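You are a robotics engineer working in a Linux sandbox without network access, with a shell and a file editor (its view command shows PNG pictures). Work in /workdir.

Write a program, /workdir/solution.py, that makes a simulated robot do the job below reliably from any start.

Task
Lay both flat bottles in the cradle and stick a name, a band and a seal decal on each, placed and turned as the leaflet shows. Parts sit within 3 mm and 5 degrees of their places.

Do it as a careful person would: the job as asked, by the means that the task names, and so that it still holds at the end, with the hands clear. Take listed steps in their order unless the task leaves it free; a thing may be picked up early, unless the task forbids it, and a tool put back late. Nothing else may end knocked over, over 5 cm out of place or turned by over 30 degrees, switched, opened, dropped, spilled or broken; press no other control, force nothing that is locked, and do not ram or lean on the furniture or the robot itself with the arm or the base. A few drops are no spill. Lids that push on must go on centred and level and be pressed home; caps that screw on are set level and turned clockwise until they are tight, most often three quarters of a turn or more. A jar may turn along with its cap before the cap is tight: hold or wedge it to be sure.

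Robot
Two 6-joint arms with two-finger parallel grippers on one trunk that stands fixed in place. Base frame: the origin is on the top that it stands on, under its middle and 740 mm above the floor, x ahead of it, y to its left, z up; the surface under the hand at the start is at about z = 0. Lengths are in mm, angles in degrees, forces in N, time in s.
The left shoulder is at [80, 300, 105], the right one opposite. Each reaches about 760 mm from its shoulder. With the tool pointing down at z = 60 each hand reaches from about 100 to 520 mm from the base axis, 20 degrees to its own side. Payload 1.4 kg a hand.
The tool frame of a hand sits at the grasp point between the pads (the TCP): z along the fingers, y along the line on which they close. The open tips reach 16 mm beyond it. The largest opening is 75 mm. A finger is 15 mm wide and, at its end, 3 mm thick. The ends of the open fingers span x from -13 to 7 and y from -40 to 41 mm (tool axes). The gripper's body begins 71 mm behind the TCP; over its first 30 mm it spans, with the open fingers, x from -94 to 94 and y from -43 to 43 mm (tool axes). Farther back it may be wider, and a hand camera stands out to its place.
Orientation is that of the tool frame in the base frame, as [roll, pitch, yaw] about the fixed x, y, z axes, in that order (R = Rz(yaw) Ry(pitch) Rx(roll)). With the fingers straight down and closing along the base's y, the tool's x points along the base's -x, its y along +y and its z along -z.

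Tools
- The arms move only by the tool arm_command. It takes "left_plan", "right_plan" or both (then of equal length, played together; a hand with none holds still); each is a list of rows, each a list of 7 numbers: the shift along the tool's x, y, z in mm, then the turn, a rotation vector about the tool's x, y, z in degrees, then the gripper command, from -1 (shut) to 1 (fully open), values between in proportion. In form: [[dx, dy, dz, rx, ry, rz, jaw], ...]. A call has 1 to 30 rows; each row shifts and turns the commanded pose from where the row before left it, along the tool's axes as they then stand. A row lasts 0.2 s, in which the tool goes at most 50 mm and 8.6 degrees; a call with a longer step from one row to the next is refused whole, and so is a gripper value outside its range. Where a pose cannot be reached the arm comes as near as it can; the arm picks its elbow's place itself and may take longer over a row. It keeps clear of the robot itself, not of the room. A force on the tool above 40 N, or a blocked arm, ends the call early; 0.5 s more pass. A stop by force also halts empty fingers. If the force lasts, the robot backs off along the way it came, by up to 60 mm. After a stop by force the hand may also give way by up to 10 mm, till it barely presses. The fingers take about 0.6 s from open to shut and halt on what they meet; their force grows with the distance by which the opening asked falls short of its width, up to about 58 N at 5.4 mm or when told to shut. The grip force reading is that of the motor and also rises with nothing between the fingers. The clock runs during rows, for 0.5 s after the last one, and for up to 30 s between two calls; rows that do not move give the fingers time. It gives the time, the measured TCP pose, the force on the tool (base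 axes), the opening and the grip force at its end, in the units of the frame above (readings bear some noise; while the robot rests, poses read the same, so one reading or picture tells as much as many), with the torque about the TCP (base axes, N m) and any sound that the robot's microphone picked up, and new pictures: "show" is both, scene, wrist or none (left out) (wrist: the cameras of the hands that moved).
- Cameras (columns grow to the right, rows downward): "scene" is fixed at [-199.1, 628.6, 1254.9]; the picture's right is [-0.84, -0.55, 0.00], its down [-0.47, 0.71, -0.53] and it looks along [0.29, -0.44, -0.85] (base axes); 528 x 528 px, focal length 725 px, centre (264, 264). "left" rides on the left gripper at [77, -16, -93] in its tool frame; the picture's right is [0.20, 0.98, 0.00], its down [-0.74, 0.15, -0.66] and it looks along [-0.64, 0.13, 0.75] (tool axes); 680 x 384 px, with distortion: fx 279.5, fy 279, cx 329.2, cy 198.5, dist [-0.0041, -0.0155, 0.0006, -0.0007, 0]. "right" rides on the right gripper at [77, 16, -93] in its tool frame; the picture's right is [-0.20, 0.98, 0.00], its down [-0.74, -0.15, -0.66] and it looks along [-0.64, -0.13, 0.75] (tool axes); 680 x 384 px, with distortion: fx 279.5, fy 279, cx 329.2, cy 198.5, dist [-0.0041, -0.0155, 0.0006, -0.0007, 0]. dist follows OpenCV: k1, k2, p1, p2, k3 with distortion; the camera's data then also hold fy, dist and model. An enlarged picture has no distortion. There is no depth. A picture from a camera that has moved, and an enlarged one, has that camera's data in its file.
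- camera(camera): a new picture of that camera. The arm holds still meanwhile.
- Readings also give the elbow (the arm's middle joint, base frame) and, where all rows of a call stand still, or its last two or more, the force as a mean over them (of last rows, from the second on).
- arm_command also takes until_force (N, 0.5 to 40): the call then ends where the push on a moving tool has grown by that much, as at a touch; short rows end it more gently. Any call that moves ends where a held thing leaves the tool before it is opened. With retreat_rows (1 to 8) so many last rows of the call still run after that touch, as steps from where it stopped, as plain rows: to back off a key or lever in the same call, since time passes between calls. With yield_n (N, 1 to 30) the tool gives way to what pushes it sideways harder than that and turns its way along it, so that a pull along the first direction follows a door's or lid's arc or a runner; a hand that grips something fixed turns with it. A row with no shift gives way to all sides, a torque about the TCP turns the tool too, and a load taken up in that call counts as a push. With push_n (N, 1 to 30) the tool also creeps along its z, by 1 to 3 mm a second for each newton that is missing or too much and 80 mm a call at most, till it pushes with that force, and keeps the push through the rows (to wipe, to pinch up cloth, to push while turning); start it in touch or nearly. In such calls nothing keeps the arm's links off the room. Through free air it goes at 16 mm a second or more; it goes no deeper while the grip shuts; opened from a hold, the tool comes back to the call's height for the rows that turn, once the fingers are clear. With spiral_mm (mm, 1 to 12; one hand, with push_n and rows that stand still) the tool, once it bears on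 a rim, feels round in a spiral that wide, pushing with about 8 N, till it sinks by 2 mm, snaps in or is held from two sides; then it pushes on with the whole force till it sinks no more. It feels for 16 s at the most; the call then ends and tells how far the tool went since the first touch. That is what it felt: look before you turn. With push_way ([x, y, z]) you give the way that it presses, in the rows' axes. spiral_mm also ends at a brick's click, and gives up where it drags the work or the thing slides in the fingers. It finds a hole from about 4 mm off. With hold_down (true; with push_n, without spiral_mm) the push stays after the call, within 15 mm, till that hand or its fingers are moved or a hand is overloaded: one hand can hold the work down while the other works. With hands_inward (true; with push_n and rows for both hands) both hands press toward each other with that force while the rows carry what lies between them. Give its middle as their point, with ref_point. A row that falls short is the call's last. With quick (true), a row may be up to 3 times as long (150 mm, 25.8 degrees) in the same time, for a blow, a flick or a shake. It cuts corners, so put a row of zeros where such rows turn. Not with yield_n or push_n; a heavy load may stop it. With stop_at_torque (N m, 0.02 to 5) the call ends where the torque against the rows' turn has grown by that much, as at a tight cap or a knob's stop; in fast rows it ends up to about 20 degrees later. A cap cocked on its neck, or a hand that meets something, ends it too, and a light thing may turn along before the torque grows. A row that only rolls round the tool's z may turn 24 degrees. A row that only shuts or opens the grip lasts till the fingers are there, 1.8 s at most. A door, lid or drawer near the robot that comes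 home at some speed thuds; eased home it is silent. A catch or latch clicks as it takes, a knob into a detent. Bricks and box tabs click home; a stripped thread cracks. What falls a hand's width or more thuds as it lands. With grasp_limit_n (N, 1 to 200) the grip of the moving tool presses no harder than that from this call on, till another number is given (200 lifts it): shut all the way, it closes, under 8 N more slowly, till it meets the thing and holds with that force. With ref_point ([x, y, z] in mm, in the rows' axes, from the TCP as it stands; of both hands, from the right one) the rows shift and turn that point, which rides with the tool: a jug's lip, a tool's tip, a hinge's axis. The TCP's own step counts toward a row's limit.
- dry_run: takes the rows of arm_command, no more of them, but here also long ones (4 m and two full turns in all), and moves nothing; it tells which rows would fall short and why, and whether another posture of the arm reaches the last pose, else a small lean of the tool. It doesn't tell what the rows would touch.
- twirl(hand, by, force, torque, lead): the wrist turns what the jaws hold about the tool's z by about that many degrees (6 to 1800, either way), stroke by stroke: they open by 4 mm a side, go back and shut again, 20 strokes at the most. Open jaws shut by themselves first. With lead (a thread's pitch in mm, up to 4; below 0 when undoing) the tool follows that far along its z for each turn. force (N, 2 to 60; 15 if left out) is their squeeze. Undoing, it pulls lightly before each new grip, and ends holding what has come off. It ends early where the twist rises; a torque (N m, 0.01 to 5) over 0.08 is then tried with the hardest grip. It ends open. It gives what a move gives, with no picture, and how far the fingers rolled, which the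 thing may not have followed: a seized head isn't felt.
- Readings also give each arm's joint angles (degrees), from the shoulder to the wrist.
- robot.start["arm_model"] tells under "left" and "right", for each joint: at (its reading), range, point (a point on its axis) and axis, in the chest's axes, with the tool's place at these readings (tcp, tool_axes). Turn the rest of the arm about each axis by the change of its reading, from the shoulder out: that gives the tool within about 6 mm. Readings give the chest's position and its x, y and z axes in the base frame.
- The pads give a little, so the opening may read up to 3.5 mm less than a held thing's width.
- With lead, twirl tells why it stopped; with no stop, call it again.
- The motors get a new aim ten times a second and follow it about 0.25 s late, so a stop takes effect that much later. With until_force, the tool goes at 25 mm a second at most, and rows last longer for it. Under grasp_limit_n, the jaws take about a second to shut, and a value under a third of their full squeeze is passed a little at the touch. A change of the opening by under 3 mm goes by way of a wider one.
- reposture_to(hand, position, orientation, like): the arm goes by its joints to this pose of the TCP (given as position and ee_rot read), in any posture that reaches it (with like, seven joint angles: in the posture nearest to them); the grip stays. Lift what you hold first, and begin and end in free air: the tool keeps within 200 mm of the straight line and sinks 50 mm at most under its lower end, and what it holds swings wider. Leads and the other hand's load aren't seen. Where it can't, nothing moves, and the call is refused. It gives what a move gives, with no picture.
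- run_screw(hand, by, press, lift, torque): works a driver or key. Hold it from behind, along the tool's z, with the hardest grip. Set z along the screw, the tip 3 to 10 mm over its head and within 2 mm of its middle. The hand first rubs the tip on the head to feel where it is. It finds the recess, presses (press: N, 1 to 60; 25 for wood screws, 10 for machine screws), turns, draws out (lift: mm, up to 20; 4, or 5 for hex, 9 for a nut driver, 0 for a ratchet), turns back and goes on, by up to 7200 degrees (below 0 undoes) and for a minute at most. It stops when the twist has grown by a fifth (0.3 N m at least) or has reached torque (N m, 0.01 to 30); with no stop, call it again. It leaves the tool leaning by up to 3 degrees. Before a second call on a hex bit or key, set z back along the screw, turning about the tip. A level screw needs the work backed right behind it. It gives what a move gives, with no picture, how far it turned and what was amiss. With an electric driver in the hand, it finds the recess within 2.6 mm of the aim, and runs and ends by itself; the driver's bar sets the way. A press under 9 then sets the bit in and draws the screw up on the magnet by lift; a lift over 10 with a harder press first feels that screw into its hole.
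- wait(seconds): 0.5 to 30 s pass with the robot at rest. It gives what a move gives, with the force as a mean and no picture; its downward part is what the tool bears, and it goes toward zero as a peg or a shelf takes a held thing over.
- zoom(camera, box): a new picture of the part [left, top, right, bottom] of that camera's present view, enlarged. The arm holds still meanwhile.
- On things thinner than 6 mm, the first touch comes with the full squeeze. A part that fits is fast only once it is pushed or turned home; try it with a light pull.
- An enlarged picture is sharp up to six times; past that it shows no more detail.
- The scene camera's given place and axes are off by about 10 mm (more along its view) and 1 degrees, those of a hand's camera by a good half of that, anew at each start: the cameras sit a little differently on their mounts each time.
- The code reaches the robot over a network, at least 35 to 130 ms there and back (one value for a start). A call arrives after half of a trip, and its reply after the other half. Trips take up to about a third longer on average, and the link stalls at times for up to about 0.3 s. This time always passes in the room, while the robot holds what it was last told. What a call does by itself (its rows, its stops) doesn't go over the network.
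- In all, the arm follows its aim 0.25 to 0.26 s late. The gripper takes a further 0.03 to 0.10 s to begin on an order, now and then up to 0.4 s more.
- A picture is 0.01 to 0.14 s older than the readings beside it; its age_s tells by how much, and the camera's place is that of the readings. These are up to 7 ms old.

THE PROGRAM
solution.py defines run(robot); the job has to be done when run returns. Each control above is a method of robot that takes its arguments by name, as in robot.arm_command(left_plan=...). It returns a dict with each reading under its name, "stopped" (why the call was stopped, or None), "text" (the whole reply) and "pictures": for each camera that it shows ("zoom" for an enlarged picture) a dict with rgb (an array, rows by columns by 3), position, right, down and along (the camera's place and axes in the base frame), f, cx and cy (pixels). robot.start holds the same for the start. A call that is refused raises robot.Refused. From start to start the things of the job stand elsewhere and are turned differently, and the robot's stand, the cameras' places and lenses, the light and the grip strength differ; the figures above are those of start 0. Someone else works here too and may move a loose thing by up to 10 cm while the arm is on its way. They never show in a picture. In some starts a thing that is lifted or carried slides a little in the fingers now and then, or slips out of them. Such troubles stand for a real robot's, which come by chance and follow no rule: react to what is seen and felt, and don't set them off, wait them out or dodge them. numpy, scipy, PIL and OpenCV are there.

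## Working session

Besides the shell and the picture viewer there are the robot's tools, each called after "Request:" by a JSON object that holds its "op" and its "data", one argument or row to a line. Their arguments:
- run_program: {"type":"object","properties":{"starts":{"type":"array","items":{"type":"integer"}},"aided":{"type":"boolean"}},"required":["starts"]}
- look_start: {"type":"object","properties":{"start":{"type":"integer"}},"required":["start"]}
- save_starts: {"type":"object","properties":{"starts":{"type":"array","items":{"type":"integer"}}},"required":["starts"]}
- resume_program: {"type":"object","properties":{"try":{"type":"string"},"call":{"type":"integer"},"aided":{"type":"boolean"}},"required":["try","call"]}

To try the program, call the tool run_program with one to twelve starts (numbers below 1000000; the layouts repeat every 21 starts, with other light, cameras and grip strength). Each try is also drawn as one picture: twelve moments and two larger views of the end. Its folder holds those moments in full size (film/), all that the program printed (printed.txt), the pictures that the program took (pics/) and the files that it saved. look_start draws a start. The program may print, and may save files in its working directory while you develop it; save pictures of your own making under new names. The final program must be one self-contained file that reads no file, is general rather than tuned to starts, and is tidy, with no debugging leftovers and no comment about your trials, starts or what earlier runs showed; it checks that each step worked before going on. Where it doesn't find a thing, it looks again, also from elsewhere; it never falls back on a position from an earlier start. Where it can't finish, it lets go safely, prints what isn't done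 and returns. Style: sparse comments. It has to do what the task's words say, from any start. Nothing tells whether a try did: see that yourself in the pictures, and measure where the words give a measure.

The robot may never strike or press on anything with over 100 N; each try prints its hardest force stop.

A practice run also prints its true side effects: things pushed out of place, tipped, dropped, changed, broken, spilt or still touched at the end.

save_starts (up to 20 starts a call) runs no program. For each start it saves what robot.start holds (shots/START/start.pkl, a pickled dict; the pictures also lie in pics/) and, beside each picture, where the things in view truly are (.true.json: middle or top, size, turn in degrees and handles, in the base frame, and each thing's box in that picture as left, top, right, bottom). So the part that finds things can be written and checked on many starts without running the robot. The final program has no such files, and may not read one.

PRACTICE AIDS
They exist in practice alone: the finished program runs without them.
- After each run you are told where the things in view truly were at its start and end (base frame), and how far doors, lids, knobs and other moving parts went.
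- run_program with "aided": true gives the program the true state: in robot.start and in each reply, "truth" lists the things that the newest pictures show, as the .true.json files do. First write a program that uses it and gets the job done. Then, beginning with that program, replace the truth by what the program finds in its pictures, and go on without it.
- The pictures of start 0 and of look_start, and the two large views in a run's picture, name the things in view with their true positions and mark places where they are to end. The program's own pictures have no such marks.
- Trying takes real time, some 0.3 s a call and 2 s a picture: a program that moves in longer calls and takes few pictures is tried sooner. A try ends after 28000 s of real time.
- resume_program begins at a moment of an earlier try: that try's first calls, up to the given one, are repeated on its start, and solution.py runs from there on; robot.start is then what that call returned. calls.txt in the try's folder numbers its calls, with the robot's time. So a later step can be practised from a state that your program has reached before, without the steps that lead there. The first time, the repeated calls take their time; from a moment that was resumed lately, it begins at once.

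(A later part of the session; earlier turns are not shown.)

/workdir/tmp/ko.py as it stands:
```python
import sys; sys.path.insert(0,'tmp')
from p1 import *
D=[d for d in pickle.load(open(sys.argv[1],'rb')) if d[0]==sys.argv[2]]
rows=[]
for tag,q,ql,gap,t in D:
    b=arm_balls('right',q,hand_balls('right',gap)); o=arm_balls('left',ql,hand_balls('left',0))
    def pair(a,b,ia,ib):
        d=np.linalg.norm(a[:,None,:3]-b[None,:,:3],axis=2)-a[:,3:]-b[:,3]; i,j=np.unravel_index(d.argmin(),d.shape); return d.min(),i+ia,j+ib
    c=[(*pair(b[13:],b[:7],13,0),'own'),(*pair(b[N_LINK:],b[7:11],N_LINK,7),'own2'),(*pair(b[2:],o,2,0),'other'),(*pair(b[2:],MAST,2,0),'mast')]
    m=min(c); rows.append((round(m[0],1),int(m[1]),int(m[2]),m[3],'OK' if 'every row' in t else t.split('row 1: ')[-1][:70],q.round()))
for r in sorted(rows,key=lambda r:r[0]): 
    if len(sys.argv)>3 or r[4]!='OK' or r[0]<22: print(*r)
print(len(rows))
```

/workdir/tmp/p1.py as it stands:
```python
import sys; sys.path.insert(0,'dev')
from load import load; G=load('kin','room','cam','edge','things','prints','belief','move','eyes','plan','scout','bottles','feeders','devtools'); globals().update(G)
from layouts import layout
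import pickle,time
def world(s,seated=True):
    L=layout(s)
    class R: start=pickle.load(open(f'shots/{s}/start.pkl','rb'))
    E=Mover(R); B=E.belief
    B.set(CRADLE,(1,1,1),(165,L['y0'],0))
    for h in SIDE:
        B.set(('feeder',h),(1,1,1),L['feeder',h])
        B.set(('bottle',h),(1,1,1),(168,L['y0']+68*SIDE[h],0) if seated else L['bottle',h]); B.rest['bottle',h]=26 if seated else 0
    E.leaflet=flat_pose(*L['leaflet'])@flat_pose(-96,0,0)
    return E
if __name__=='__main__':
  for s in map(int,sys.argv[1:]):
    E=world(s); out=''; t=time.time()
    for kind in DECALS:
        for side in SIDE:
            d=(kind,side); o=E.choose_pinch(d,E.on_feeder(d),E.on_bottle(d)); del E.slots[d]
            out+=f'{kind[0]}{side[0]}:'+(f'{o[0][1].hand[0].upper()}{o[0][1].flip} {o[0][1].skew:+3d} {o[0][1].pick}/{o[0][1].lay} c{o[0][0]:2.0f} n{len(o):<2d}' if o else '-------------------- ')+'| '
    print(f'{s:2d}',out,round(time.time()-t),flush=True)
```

```bash
cd /workdir; d=$(ls -d runs/* | tail -1); cat $d/log.txt | cut -c1-300; cat $d/printed.txt; cp $d/keepout.pkl tmp/keep_hands.pkl; python tmp/ko.py tmp/keep_hands.pkl hands | awk '{print $1,$2,$3,$4,$5,$6,$7,$8,$9,$11,$14,$17}' | tr '\n' ';' | cut -c1-9000
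```

```text
908 -32.61871298545692
908 4.786460094222754
910 every row is in reach
910 every row is in reach
910 every row is in reach
-14.8 14 15 other OK [ 52. -18. 128. 105.  ;-14.1 28 30 other OK [ 49. -4. 119. 101.  ;-14.0 27 38 other joint 6 at its end is shoulder); 35.0;-13.3 28 30 other OK [ 49. -7. 116. 101.  ;-13.2 28 30 other OK [ 45. -1. 115. 88.  ;-13.1 14 15 other OK [ 52. -16. 123. 78.  ;-13.0 38 30 other OK [ 48. -4. 117. 73.  ;-13.0 24 21 other the arm would meet the arm; 20.0 64.0;-12.7 22 30 other OK [ 46. 12. 106. 81.  ;-12.0 35 21 other OK [ 42. -19. 130. 95.  ;-11.9 35 21 other OK [ 42. -5. 119. 91.  ;-11.4 25 30 other OK [ 46. 15. 102. 80.  ;-10.9 25 30 other OK [ 46. -0. 116. 91.  ;-10.8 35 21 other OK [ 42. -10. 121. 93.  ;-10.4 24 36 other the arm would meet the arm; 18.0 65.0;-10.0 35 21 other OK [ 48. -14. 126. 101.  ;-9.7 15 15 other OK [ 55. -31. 136. 100.  ;-9.1 28 30 other OK [ 47. -5. 116. 92.  ;-8.2 28 30 other OK [ 44. -7. 120. 92.  ;-7.4 28 30 other OK [ 46. -7. 120. 96.  ;-7.3 36 27 other OK [ 46. -18. 127. 70.  ;-7.0 14 15 other OK [ 51. -20. 127. 106.  ;-6.3 22 30 other OK [ 50. -16. 126. 95.  ;-5.9 35 21 other OK [ 43. -8. 121. 93.  ;-5.6 35 14 other the arm would meet the arm; 9.0 13.0;-5.2 14 15 other OK [ 50. -18. 126. 80.  ;-5.0 28 30 other OK [ 40. 4. 111. 88.  ;-4.9 35 21 other OK [ 38. -11. 123. 88.  ;-4.9 56 56 other OK [ 38. 2. 114. 85.  ;-4.8 36 27 other OK [ 50. -30. 136. 83.  ;-4.6 19 30 other OK [ 37. 3. 115. 68.  ;-4.4 36 30 other OK [ 45. -22. 132. 79.  ;-4.4 56 56 other OK [ 49. -29. 136. 102.  ;-4.3 24 36 other the arm would meet the arm; 17.0 66.0;-4.2 35 18 other OK [ 39. -32. 139. 86.  ;-3.7 15 15 other OK [ 61. -40. 143. 93.  ;-3.4 54 56 other OK [ 35. 0. 117. 79.  ;-2.7 28 30 other OK [ 45. -9. 122. 94.  ;-2.0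 56 56 other OK [ 43. -34. 140. 93.  ;-1.7 56 56 other OK [ 26. -5. 123. 48.  ;-0.9 35 30 other OK [ 36. -9. 119. 94.  ;-0.9 54 56 other OK [ 37. 9. 110. 81.  ;-0.9 28 30 other OK [ 38. 3. 114. 84.  ;-0.6 37 30 other OK [ 42. -21. 130. 71.  ;0.2 56 56 other OK [ 34. -26. 135. 79.  ;0.2 28 30 other OK [ 41. -6. 120. 91.  ;0.3 56 56 other OK [ 36. -7. 120. 65.  ;0.5 57 56 other OK [ 35. -11. 124. 57.  ;0.5 56 56 other the arm would meet the arm; 15.0 22.0;0.5 56 56 other OK [ 30. -37. 145. 55.  ;0.6 30 24 other joint 6 at its end is shoulder); 24.0;0.9 56 56 other OK [ 41. -21. 130. 90.  ;1.2 57 56 other OK [ 29. -18. 132. 52.  ;1.4 56 56 other OK [ 11. -37. 153. 56.  ;1.9 57 56 other OK [ 24. -11. 128. 44.  ;1.9 57 56 other OK [ 11. -11. 136. 54.  ;2.3 56 56 other OK [ 15. -11. 134. 52.  ;2.6 36 24 other OK [ 52. -37. 141. 84.  ;2.7 35 1 own the arm would meet the body; 25.0 52.0;2.9 37 30 other OK [ 42. -20. 127. 69.  ;3.3 56 56 other OK [ 28. -1. 117. 70.  ;3.4 28 27 other OK [ 48. -22. 130. 101.  ;3.7 56 56 other OK [ 20. -21. 136. 69.  ;3.9 56 56 other the arm would meet the body; 25.0 45.0;4.1 37 27 other OK [ 44. -29. 135. 72.  ;4.2 36 30 other OK [ 36. -6. 119. 67.  ;4.3 54 56 other OK [ 33. 9. 110. 80.  ;4.3 56 56 other OK [ 23. -8. 125. 72.  ;4.4 57 54 other OK [ 33. -21. 129. 56.  ;4.4 35 24 other OK [ 33. -1. 118. 83.  ;4.6 35 21 other OK [ 39. -1. 114. 93.  ;4.6 56 54 other OK [ 6. -36. 154. 48.  ;4.9 56 56 other OK [ 16. -9. 130. 39.  ;4.9 54 56 other OK [ 39. 1. 116. 81.  ;5.0 25 30 other OK [ 39. -3. 117. 82.  ;5.0 56 54 other OK [ 28. -29. 137. 72.  ;5.0 56 56 other OK [ 18. 2. 123. 55.  ;5.1 56 56 other OK [ 23. -3. 122. 62.  ;5.4 56 54 other OK [ 39. -25. 131. 89.  ;5.4 56 56 other OK [ 20. -9. 130. 55.  ;5.6 56 56 other OK [ 18. 3. 121. 55.  ;5.7 56 54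 other OK [ 51. -35. 138. 85.  ;5.8 56 56 other OK [ 15. -29. 145. 58.  ;5.9 35 21 other OK [ 38. -25. 134. 90.  ;6.0 14 15 other OK [ 49. -23. 129. 102.  ;6.1 52 56 other OK [ 29. 4. 119. 63.  ;6.2 35 1 own the arm would meet the body; 7.0 5.0;6.5 56 54 other OK [ 19. -35. 145. 61.  ;6.7 57 56 other joint 6 at its end is shoulder); 23.0;6.8 57 56 other OK [ 47. -45. 146. 74.  ;6.8 56 56 other OK [ 17. 5. 123. 60.  ;6.8 15 15 other OK [ 52. -33. 135. 80.  ;7.1 57 56 other OK [ 18. -6. 127. 66.  ;7.2 56 56 other OK [ 27. -3. 120. 54.  ;7.4 56 54 other OK [ 37. -14. 123. 68.  ;7.5 56 56 other OK [ 14. -18. 137. 47.  ;7.6 54 56 other OK [ 34. -7. 122. 76.  ;7.8 56 56 other OK [ 22. -14. 131. 64.  ;7.9 54 56 other OK [ 35. -4. 119. 80.  ;8.0 56 56 other OK [ 15. -6. 132. 53.  ;8.0 56 56 other OK [ 45. -20. 130. 97.  ;8.2 57 56 other OK [ 7. -8. 135. 51.  ;8.3 57 56 other OK [ 6. -11. 138. 49.  ;8.8 56 56 other OK [ 37. -19. 128. 84.  ;8.9 56 56 other OK [ 30. -19. 132. 76.  ;8.9 56 56 other OK [ 43. -20. 130. 88.  ;9.1 57 56 other OK [ 53. -44. 145. 82.  ;9.3 57 56 other the arm would meet the arm; 9.0 35.0;9.3 57 54 other OK [ 53. -53. 150. 82.  ;9.5 56 56 other OK [ 15. -34. 147. 54.  ;9.6 56 56 other OK [ 4. -28. 152. 49.  ;9.8 56 56 other OK [ 17. 1. 124. 60.  ;10.0 56 56 other OK [ 11. -20. 140. 57.  ;10.0 57 56 other OK [ 9. -19. 140. 56.  ;10.3 57 56 other OK [ 5. -34. 152. 51.  ;10.3 56 56 other OK [ 19. -10. 131. 61.  ;10.4 56 56 other OK [ 35. -10. 120. 66.  ;10.4 56 56 other OK [ 12. -25. 143. 47.  ;10.4 57 54 other OK [ 46. -46. 144. 74.  ;10.5 56 56 other OK [ 32. -25. 135. 81.  ;10.7 56 56 other OK [ 10. -9. 138. 41.  ;10.9 56 56 other OK [ 26. -1. 120. 70.  ;11.1 56 56 other OK [ 8. -25. 144. 55.  ;11.1 56 54 other OK [ 34. -18. 126. 65.  ;11.3 57 56 other OK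 [ 46. -58. 153. 71.  ;11.6 56 54 other OK [ 5. -32. 149. 50.  ;11.8 56 56 other OK [ 30. -9. 123. 74.  ;12.2 56 56 other OK [ 30. -35. 143. 72.  ;12.4 56 56 other OK [ 14. -54. 157. 62.  ;12.4 56 56 other OK [ 25. 2. 119. 65.  ;12.5 56 56 other OK [ 27. -29. 140. 55.  ;12.5 56 56 other OK [ 24. -40. 145. 65.  ;12.5 57 56 other joint 6 at its end is shoulder); 21.0;12.6 56 56 other OK [ 34. -6. 119. 77.  ;12.9 56 56 other OK [ 21. -35. 144. 67.  ;12.9 56 56 other OK [ 10. -3. 130. 48.  ;13.4 28 30 other OK [ 38. -12. 126. 86.  ;13.4 56 56 other OK [ 12. -4. 132. 43.  ;13.5 56 56 other OK [ 33. -34. 140. 81.  ;13.6 56 56 other OK [ 15. 1. 124. 58.  ;13.8 56 56 other OK [ 10. -22. 142. 53.  ;13.9 28 30 other OK [ 37. -7. 119. 81.  ;13.9 56 56 other the arm would meet the body; 20.0 53.0;14.0 57 56 other OK [ 22. -9. 126. 48.  ;14.0 56 56 other OK [ 22. -33. 142. 69.  ;14.1 56 56 other OK [ 14. -10. 129. 49.  ;14.1 56 56 other OK [ 7. -3. 131. 55.  ;14.1 35 1 own OK [ 6. -27. 147. 44.  ;14.8 56 56 other OK [ 15. -15. 133. 56.  ;15.3 56 56 other OK [ 30. -30. 137. 76.  ;15.5 56 56 other OK [ -1. -28. 152. 43.  ;15.6 56 56 other OK [ 22. 5. 116. 66.  ;15.7 56 56 other OK [ 8. 2. 129. 43.  ;15.8 57 56 other OK [ 8. -50. 157. 58.  ;15.8 56 56 other OK [ 32. -12. 123. 78.  ;15.9 56 54 other OK [ 25. -4. 121. 68.  ;16.0 56 56 other OK [ 18. -26. 137. 43.  ;16.1 56 56 other OK [ 29. -27. 137. 75.  ;16.2 56 56 other OK [ 15. -2. 128. 59.  ;16.3 56 56 other OK [ 6. -10. 137. 40.  ;16.4 56 56 other OK [ 28. -39. 145. 79.  ;16.5 57 56 other OK [ 50. -52. 151. 81.  ;16.6 21 1 own OK [ -7. -48. 161. 43.  ;16.6 56 56 other OK [ 8. 1. 129. 46.  ;16.7 56 56 other OK [ 9. -31. 149. 49.  ;17.3 56 56 other OK [ 30. -15. 125. 77.  ;18.0 24 21 other the arm would meet the arm; 13.0 61.0;18.3 56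 56 other OK [ 13. -40. 151. 57.  ;18.3 56 56 other OK [ 1. -6. 141. 48.  ;18.5 56 56 other OK [ 17. -6. 128. 50.  ;18.8 35 1 own the arm would meet the body; 18.0 51.0;19.0 56 56 other OK [ -3. -10. 146. 43.  ;19.1 56 56 other OK [ 8. -9. 136. 45.  ;19.1 56 56 other OK [ -1. -46. 160. 48.  ;19.2 56 56 other OK [ 29. -7. 121. 72.  ;19.4 56 56 other OK [ 36. -28. 135. 88.  ;19.4 56 56 other OK [ 16. -1. 126. 61.  ;19.4 56 56 other OK [ 30. -18. 127. 77.  ;19.8 56 56 other OK [ 21. -18. 132. 64.  ;19.9 56 56 other OK [ -5. -35. 159. 43.  ;20.2 56 56 other OK [ 17. -43. 147. 62.  ;20.3 56 56 other OK [ 33. -35. 138. 87.  ;20.5 56 56 other OK [ 4. -12. 138. 54.  ;20.7 54 56 other OK [ 29. 5. 115. 74.  ;21.0 56 56 other OK [ 31. -13. 126. 77.  ;21.0 57 56 other OK [ 26. -8. 123. 54.  ;21.1 57 56 other OK [ 13. -38. 146. 66.  ;200           ;
```

```bash
cd /workdir && ls && wc -l dev/*.py && cat mk.sh go.sh && cat tmp/whole.py && cat tmp/common.py
```

```text
dev
dev_bak1
go.sh
mk.sh
old
pics
runs
shots
solution.py
start0
tmp
    90 dev/arm0.py
   207 dev/belief.py
   120 dev/bottles.py
    46 dev/cam.py
   313 dev/decals.py
   121 dev/devtools.py
   100 dev/edge.py
   139 dev/eyes.py
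   263 dev/feeders.py
   109 dev/kin.py
    19 dev/layouts.py
     6 dev/load.py
   183 dev/move.py
   245 dev/plan.py
    72 dev/prints.py
   246 dev/rig1.py
   129 dev/room.py
   124 dev/scout.py
   118 dev/things.py
  2650 total
cd /workdir; for f in kin room cam edge things prints belief move eyes plan scout bottles feeders decals $EXTRA devtools; do cat dev/$f.py; done > solution.py; cat tmp/exp.py >> solution.py; python -m pyflakes solution.py 2>/dev/null | head
cd /workdir; sed 's/^def run(/def run0(/' tmp/exp0.py | cat tmp/common.py - > tmp/exp.py
cat >> tmp/exp.py <<'F'
def run(robot):
    import traceback
    try: run0(robot)
    except Exception as e:
        print('EXC',repr(e)[:200],[(f.name,f.lineno) for f in traceback.extract_tb(e.__traceback__)][-4:])
F
sh mk.sh; python -c "import solution"
def run(robot):
    J=Labeller(Counter(robot))
    print(work(J))
    for h in SIDE: J.park(h)
class Dev(Labeller):
    def spy(self,tag,decal,h):
        v=self.shoot(h,apply(self.tool(h),[TIP+(i,j,k) for i in (-30,30) for j in (-25,25) for k in (-15,30)]))
        t=[x for x in truth(self,decal[0])]; p=self.tool(h)[:3,3]; t=min(t,key=lambda x:np.linalg.norm(np.array(x[1])-p)) if t else None
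        keep('spy_'+tag,v.rgb); note('spy',tag,t and (np.array(t[1]).astype(int).tolist(),t[2],t[3]),'gap',self.opening(h),'tip',apply(self.tool(h),TIP).round(1),'F',self.reply[h+'_ft_force'])
def resume(robot,path):
    J=restore(Dev,robot,path)
    for h in SIDE:
        if h not in J.holding: J.cmd[h]=J.q(h); J.resync(h)
    return J
def release(J,decal,P,press,gap=6):
    h,kind=P.hand,decal[0]; F=fold_frame(J.on_bottle(decal),kind)
    if press: J.bear(h,press); J.spy('pressed',decal,h)
    J.grip(h,gap); J.spy('open',decal,h); del J.holding[h]
    T=J.tool(h); z=apply(inv(F)@T,TIP)[2]
    T=shifted(T,*(F[:3,:3]@(-DECALS[kind].flap-4,0,max(0,6-z))))
    J.glide(h,[T],2); J.spy('off',decal,h)
    J.glide(h,[shifted(T,z=25)],5); J.update(J.shoot(h)); J.spy('end',decal,h); J.measure(h,decal,J.on_bottle(decal))
def attach(robot,path):
    J=restore(Dev,robot,path)
    for h in SIDE: J.cmd[h]=J.q(h); J.gap[h]=J.opening(h) if J.opening(h)>1 else 0
    J.adrift=set(); return J
def tr(J,decal,h):
    r=J.robot.zoom(camera=h,box=[250,150,420,246]); t=truth(J,decal[0]); p=J.tool(h)[:3,3]
    t=min(t,key=lambda x:np.linalg.norm(np.array(x[1])-p)) if t else None
    return t and (np.array(t[1]).astype(int).tolist(),t[2],t[3])
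def creep(J,decal,h,d,n,tag=''):
    F=fold_frame(J.on_bottle(decal),decal[0])
    for k in range(n):
        T=shifted(forward(h,J.cmd[h]),*(F[:3,:3]@np.array(d,float))); q=inverse(h,T); J.send(h,[(q+J.cmd[h])/2,q,q,q])
        lag=F[:3,:3].T@tip_error(forward(h,J.q(h)),forward(h,J.cmd[h]))[:3]
        note('creep',tag,'tip',apply(inv(F)@J.tool(h),TIP).round(1),'lag',lag.round(1),(J.cmd[h]-J.q(h)).round(1),'F',(F[:3,:3].T@J.reply[h+'_ft_force']).round(1),tr(J,decal,h))

def side_view(J,h,point,dirs,dist=120,margin=20):
    eye=OTHER[h]; mount=J.belief.mount(eye); rng=np.random.default_rng(2); opts=[]
    space=J.space(eye,other=J.body(h)+(0,0,0,22)); mask=finger_mask(J.lens[eye],mount,J.gap[eye],4)
    for _ in range(9000):
        d0=np.array(dirs[rng.integers(len(dirs))],float); d0/=np.linalg.norm(d0)
        d=d0+rng.normal(0,0.25,3); d/=np.linalg.norm(d); far=rng.uniform(0.9,1.8)
        x=np.cross(-d,(0,0,1)); x/=np.linalg.norm(x); D=np.c_[x,np.cross(-d,x),-d]
        R=D@rot('z',rng.uniform(0,360))@rot('x',rng.uniform(-28,10))@rot('y',rng.uniform(-35,35))
        C=pose(R,point+d*far*dist); q=inverse(eye,C@inv(mount))
        if joint_room(q)>4:
            uv=J.lens[eye].pixel(apply(inv(C),point+np.array([(i,j,k) for i in (-20,20) for j in (-10,10) for k in (0,20)])))
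            if (J.lens[eye].inside(uv,10)&(sample(mask,uv)<0.5)).all(): opts.append((math.degrees(math.acos(d@d0))+20*far,C))
    for c,C in sorted(opts,key=lambda o:o[0]):
        q=J.belief.joints(eye,C@inv(mount))
        if joint_room(q)>3 and space.clearance(q)>margin:
            note('side view',c,C[:3,3]-point); J.travel(eye,q,False); J.update(J.shoot(eye)); return
    note('no side view')
def side(J,tag,decal,h,a=34):
    v=J.shoot(OTHER[h],patch(J.on_bottle(decal)@pose(None,(-6,0,0)),a,12,6)); keep('side_'+tag,v.rgb)
    t=truth(J,decal[0]); p=J.tool(h)[:3,3]; t=min(t,key=lambda x:np.linalg.norm(np.array(x[1])-p)) if t else None
    F=fold_frame(J.on_bottle(decal),decal[0]); f=J.prints[decal].find(v,inv(J.belief.camera(v))@J.on_bottle(decal),held=True,reach=12)
    note('side',tag,t and (np.array(t[1]).astype(int).tolist(),t[2],t[3]),'gap',J.opening(h),'tip',apply(inv(F)@J.tool(h),TIP).round(1),'seen',round(f[0],2),f[1],round(f[2],1))
def step(J,decal,h,d,n,tag='',pic=True):
    F=fold_frame(J.on_bottle(decal),decal[0])
    for k in range(n):
        T=shifted(forward(h,J.cmd[h]),*(F[:3,:3]@np.array(d,float))); q=inverse(h,T); J.send(h,[(q+J.cmd[h])/2,q,q,q])
        if pic: side(J,'%s%d'%(tag,k),decal,h); note('      F',(F[:3,:3].T@J.reply[h+'_ft_force']).round(1))
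def variant():
    n=int(open('/workdir/tmp/variant').read()); open('/workdir/tmp/variant','w').write(str(n+1)); note('VARIANT',n); return n
```

```bash
cd /workdir && cat dev/decals.py
```

```text
# ---------------------------------------------------------------- the decals

DABS = {"name": [(0, 0), (14, 0), (26, 0), (-14, 0), (-26, 0)],
        "band": [(0, 0), (10, 0), (18, 0), (-10, 0), (-18, 0)],
        "seal": [(0, 0), (10, 0), (-10, 0), (0, 8), (0, -8)]}


class Labeller(Mover):
    """Peels the decals off their feeders and sticks them on."""

    def __init__(self, robot):
        super().__init__(robot)
        self.prints = {}

    def close_up(self, h, T, kind, margin):
        return self.shoot(h, patch(T, DECALS[kind].length / 2 + margin, DECALS[kind].width / 2 + margin, 0))

    def learn(self, side):
        """Takes the look of a feeder's decals while they are still untouched."""
        key, places, decals = ("feeder", side), [], [(kind, side) for kind in DECALS]
        for _ in range(3):
            h = self.locate(key, away=places).stance.hand
            view = self.shoot(h, patch(self.on_feeder(decals[0]), 40, 68, 0))
            self.update(view, [key])
            for decal in decals:
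                look = Print(decal[0], view, inv(self.belief.camera(view)) @ self.on_feeder(decal))
                note("print", decal, round(look.quality, 1))
                if decal not in self.prints or look.quality > self.prints[decal].quality:
                    self.prints[decal] = look
            if min(self.prints[decal].quality for decal in decals) > 6:
                return
            places.append(view.told[:3, 3])

    def measure(self, view, decal, place, **options):
        found = self.prints[decal].find(view, inv(self.belief.camera(view)) @ place, **options)
        note("measure", view.stance.hand[0], decal, round(found[0], 2), found[1], round(found[2], 1), "true", relative(self, decal), truth(self, decal[0]))
        return found

    def gauge(self, h, decal, **options):
        """Measures a decal against its bottle, both in one enlarged picture."""
        key = ("bottle", decal[1])
        self.belief.loosen(key, (2.0, 0.4, 0.4))
        view = self.shoot(h, self.extent(key))
        self.update(view, [key])
        return self.measure(view, decal, self.on_bottle(decal), **options)

    def find_on_feeder(self, decal):
        side, places = self.slots[decal][0], []
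        for reach in (9, 20, 30):
            view = self.locate(("feeder", side), away=places)
            close = self.close_up(view.stance.hand, self.on_feeder(decal), decal[0], reach + 3)
            score, offset, _ = self.measure(close, decal, self.on_feeder(decal), reach=reach)
            if score > 0.55:
                if np.abs(offset).max() > 1.2:
                    self.slots[decal] = side, self.slots[decal][1] @ flat_pose(*offset)
                return
            places.append(view.told[:3, 3])
        del self.slots[decal]
        raise Trouble("the decal is no longer on its feeder")

    def peel(self, decal, pinch):
        """Scoops up the overhanging flap and pulls the decal off. Gives the fingertips' distance from the fold."""
        h, kind, key, pitch = pinch.hand, decal[0], ("feeder", self.slots[decal][0]), pinch.pick
        gaps, way = scoop_path(kind, pitch, pinch.skew)

        def at(tip):
            return pinch_pose(fold_frame(self.on_feeder(decal), kind), pinch, pitch, *tip, self.gap[h])

        def still_there(reach=3):
            place = self.on_feeder(decal)
            return self.measure(self.close_up(h, place, kind, 12), decal, place, reach=reach)[0]

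        self.park(OTHER[h])
        self.grip(h, gaps[0])
        self.travel_to(h, at(way[0] + 22 * ray(pitch) + (0, 10)))
        for tip in (way[0] + 22 * ray(pitch), way[0]):
            if not self.expect(h, key) and still_there() < 0.5:
                raise Trouble("the feeder isn't where it was")
            self.reach(h, at(tip), 4, 1.2, 4)
        self.update(self.shoot(h))
        self.reach(h, at(way[1] - (0.5, 0)), 2, 1.0)
        self.glide(h, [at(tip) for tip in way[2:-1]], 2)
        for gap in gaps[1:]:
            self.reach(h, at(way[-1]), 2, 1.0, 4)
            self.spy("ready", decal, h)
            self.grip(h, gap, grasp_limit_n=6)
        self.grip(h, 0, grasp_limit_n=200)
        self.spy("shut", decal, h)
        tip = apply(inv(fold_frame(self.on_feeder(decal), kind)) @ self.tool(h), TIP)[[0, 2]]
        stand, rest = float(tip @ ray(pitch)), DECALS[kind].length - DECALS[kind].flap
        note("stand", tip, stand)
        arc = [tip + ((1, 0) + ray(pitch * t)) * (0.4 * rest, rest) for t in (0.25, 0.5, 0.75, 1)]
        self.glide(h, [at(tip) for tip in arc + [arc[-1] + (0, 15)]], 3)
        self.spy("peeled", decal, h)
        if np.linalg.norm(tip_error(self.tool(h), at(arc[-1] + (0, 15)))[:3]) > 9:
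            self.glide(h, [at(arc[1])], 3)
            self.grip(h, gaps[0])
            raise Trouble("the decal doesn't come off")
        if still_there(14) > 0.5:
            raise Trouble("the decal stayed on the feeder")
        out = inv(at((0, 0)))[:3, :3] @ self.on_feeder(decal)[:3, :3] @ rot("y", pitch)[:, 0]
        self.holding[h] = decal, np.array([(*(TIP + out * s), 13) for s in np.arange(8, DECALS[kind].length - 12, 12)])
        return stand

    def lay(self, decal, pinch, stand):
        """Draws the decal down from its far end, lifting it again until it lies right, and lets go of it."""
        h, kind, pitch, aim, trail = pinch.hand, decal[0], pinch.lay, np.eye(4), np.zeros(6)
        arc, eyes = fold_path(kind, pitch, stand), [h]

        def at(tip):
            return pinch_pose(fold_frame(self.on_bottle(decal) @ aim, kind), pinch, pitch, *tip, 0)

        def post_lookout(away=()):
            poses = [at(tip) for tip in (arc[0], arc[-1] + (0, 22), (-DECALS[kind].flap - 6, 25))]
            cost, eye, q = self.lookout(decal, h, poses, away)
            note("lookout", cost)
            if cost < 130 + 80 * len(away):
                self.travel(eye, q, False)
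                self.update(self.shoot(eye))
                eyes[:] = eye, h

        def observe():
            for attempt in range(3):
                for eye in eyes:
                    found = self.gauge(eye, decal, held=True, reach=9 + 4 * attempt)
                    if found[0] > (0.6, 0.5, 0.4)[attempt]:
                        return found[1:]
                post_lookout([(self.tool(eyes[0]) @ self.belief.mount(eyes[0]))[:3, 3]])
            raise Trouble("the decal can't be seen on the bottle")

        self.travel_to(h, at(arc[-1] + (0, 22)))
        post_lookout()
        for z in (10, 3):
            self.update(self.shoot(h))
            self.reach(h, at(arc[-1] + (0, z)), 4, 1.5, 3)
        self.glide(h, [at(tip) for tip in arc[:1:-1]], 2.5)
        for attempt in range(10):
            self.update(self.shoot(h))
            self.settle(h, at(arc[2]), 0.7, 6)
            self.glide(h, [at(arc[1]), at(arc[0] - (0, 0.5))], 2)
            for _ in range(3):
                if self.bear(h, 5) > 3:
                    break
            self.ease(h)
            offset, height = observe()
            if math.hypot(*offset[:2]) < 1 + 0.1 * attempt and abs(offset[2]) < 2 + 0.15 * attempt or attempt == 9:
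                break
            now = inv(self.on_bottle(decal)) @ self.tool(h) @ inv(at(arc[0])) @ self.on_bottle(decal) @ aim
            note("now", untwist(now), "aim", untwist(aim))
            lift = [shifted(self.tool(h), *(at(tip) - at(arc[0]))[:3, 3]) for tip in arc[1:4]]
            now = flat_pose(*now[:2, 3], yaw_of(now), np.clip(now[2, 3] + 0.5, -4, 2))
            trail = (trail + untwist(inv(aim) @ now) * (1, 1, 0, 0, 0, 1)) / 2
            aim = inv(flat_pose(*offset)) @ now @ twist(-trail)
            self.glide(h, lift + [at(arc[3]), at(arc[2])], 2.5)
        self.let_go(decal, pinch, self.on_bottle(decal) @ flat_pose(*offset), height)
        self.gauge(eyes[0], decal, held=True)

    def let_go(self, decal, pinch, place, height):
        """Lowers the flap on the finger that its glue clings to, and draws that finger off level with the bottle."""
        snapshot(self, "letgo", decal, pinch, place, height)
        h, flap, frame, along = pinch.hand, DECALS[decal[0]].flap, fold_frame(place, decal[0]), ray(pinch.lay)
        T, low = self.tool(h), skim_height(pinch.lay, pinch.skew)
        tip = apply(inv(frame) @ T, TIP)[[0, 2]]
        depth = np.clip(flap - (tip - (0, np.clip(height, 0, 3))) @ along, 3, flap - 2)
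        flattest = math.degrees(math.asin(min((low + depth * along[1]) / flap, 1)))
        wide = np.clip(depth * math.tan(math.radians(min(pinch.lay - flattest, 65))) + 4, 9, 13)
        start = tip + along[::-1] * (-wide / 2, wide / 2)
        way = [(flap + 1) * ray(angle) - depth * along for angle in np.linspace(pinch.lay - 20, flattest, 3)]
        way = np.minimum.accumulate([start] + [np.maximum(p, (-99, low)) for p in way + [(-flap - 4, low)]])[1:]
        note("let go", tip, round(depth, 1), round(flattest), round(wide), start, way.round(1).tolist())

        def at(lower):
            x, z = lower - start
            return shifted(T, *frame[:3, :3] @ (x, 0, z))

        self.spy("down", decal, h)
        self.grip(h, wide)
        self.holding.pop(h, None)
        self.spy("open", decal, h)
        if not self.glide(h, [at(p) for p in way], 1):
            self.glide(h, [at(way[-1])], 1)
        self.spy("off", decal, h)
        self.glide(h, [at(way[-1] + (-2, 4)), at(way[-1] + (-2, 25))], 3)

    def dab_pose(self, decal, R, spot, z):
        """The shut fingertips' lowest part stands over a spot of the decal."""
        tips = np.r_[FINGER[:4], FINGER[:4] * (1, -1, 1)] @ R.T
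        lowest = tips[tips[:, 2] < tips[:, 2].min() + 1].mean(0)
        return pose(R, apply(self.on_bottle(decal), (*spot, z)) - lowest)

    def choose_dab(self, decal):
        options = []
        for h, yaw, lean, tip in itertools.product(SIDE, range(0, 360, 90), (0, -12, 12, -24, 24, -36, 36), (0, -15, 15)):
            R = rot("z", yaw_of(self.on_bottle(decal)) + yaw) @ rot("x", lean) @ rot("y", 180 + tip)
            cost = 0.6 * abs(lean) + abs(tip) + 15 * (yaw % 180 == 0) + 10 * (np.abs(self.q(h) - PARK).max() < 5)
            if not options or cost < min(options)[0]:
                spots = DABS[decal[0]]
                steps = [(self.dab_pose(decal, R, spot, z), 0) for spot in spots[2::2] for z in (2, 25)]
                strain = self.strain(h, steps)
                if strain is not None:
                    options.append((cost + strain, len(options), h, R))
        if not options:
            raise Trouble("no hand can press the decal on")
        return min(options)[2:]

    def press(self, decal):
        h, R = self.choose_dab(decal)
        note("dab", h, R[:, 2], R[:, 1])
        self.park(OTHER[h])
        self.grip(h, 0)
        self.travel_to(h, self.dab_pose(decal, R, (0, 0), 25))
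        self.update(self.shoot(h))
        for spot in DABS[decal[0]]:
            for depth in (0, 2, 4):
                over = self.dab_pose(decal, R, spot, 7)
                self.glide(h, [shifted(self.tool(h), z=max(0, over[2, 3] - self.tool(h)[2, 3])), over,
                               shifted(over, z=-7.5 - depth)], 3)
                force = self.bear(h, 12)
                self.ease(h)
                if force > 7:
                    break
            else:
                raise Trouble("the decal couldn't be pressed on")
        self.glide(h, [shifted(self.tool(h), z=30)], 5)

    def inspect(self, decal):
        """The decal's distance from its place and its turn, or None if it isn't seen there."""
        places = []
        for _ in range(3):
            view = self.locate(("bottle", decal[1]), away=places)
            score, (x, y, turn), _ = self.gauge(view.stance.hand, decal)
            if score > 0.6:
                return math.hypot(x, y), abs(turn)
            places.append(view.told[:3, 3])
        return None

    def fetch(self, decal, failed):
        """Picks a decal up, if possible in a way that hasn't failed yet."""
        self.find_on_feeder(decal)
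        lays = [(least + 25 * failed.count(pinch[:3]), extra + 25 * failed.count(pinch[:3]), pinch)
                for least, extra, pinch in self.ways_to_lay(decal)]
        cost, pinch = self.choose_pinch(decal, sorted(lays))
        if pinch is None:
            self.present(self.slots[decal][0])
            raise Trouble("no hand can carry it there")
        note(decal, cost, pinch)
        failed.append(pinch[:3])
        stand = self.peel(decal, pinch)
        del self.slots[decal]
        return pinch, stand

    def stick(self, decal):
        failed, pinch = [], None
        for attempt in range(6):
            try:
                if decal in self.slots:
                    if not self.seated(decal[1], 2.5):
                        self.load(decal[1])
                    pinch, stand = self.fetch(decal, failed)
                if pinch and pinch.hand in self.holding:
                    self.lay(decal, pinch, stand)
                if not self.inspect(decal):
                    break
                return self.press(decal)
            except Trouble as trouble:
                note("TROUBLE", decal, trouble)
                self.free_hands()
                if pinch:
                    pinch = pinch._replace(lay=min(pinch.lay + 5, 90))
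        self.holding.clear()
        raise Trouble("it didn't get onto the bottle")

    def spy(self, *a):
        pass


# ---------------------------------------------------------------- the job

def attempt(job, what, step, *arguments):
    try:
        return step(*arguments)
    except (Trouble, job.robot.Refused) as trouble:
        print("Trouble with %s: %s" % (what, trouble))
        job.free_hands()


def work(job):
    """Does the job; gives what a last look finds undone."""
    decals = [(kind, side) for kind in DECALS for side in SIDE]
    job.survey()
    for side in SIDE:
        job.learn(side)
    for side in SIDE:
        attempt(job, "the %s bottle" % side, job.load, side)
    checkpoint(job, "bottles")
    for side in SIDE:
        attempt(job, "the %s feeder" % side, job.present, side)
    checkpoint(job, "feeders")
    for decal in decals:
        attempt(job, "the %s %s" % decal[::-1], job.stick, decal)
        checkpoint(job, "".join(decal))
    undone = ["the %s feeder isn't back in its place" % key[1] for key in list(job.homes)
              if not attempt(job, "the %s feeder" % key[1], job.put_back, key)]
    for side in SIDE:
        if not attempt(job, "the %s bottle" % side, job.seated, side, 1.9):
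            undone.append("the %s bottle isn't seated in the cradle" % side)
        for kind in DECALS:
            error = attempt(job, "the %s %s" % (side, kind), job.inspect, (kind, side))
            if not error or error[0] > 3 or error[1] > 5:
                undone.append("the %s %s isn't in its place" % (side, kind))
    return undone
```

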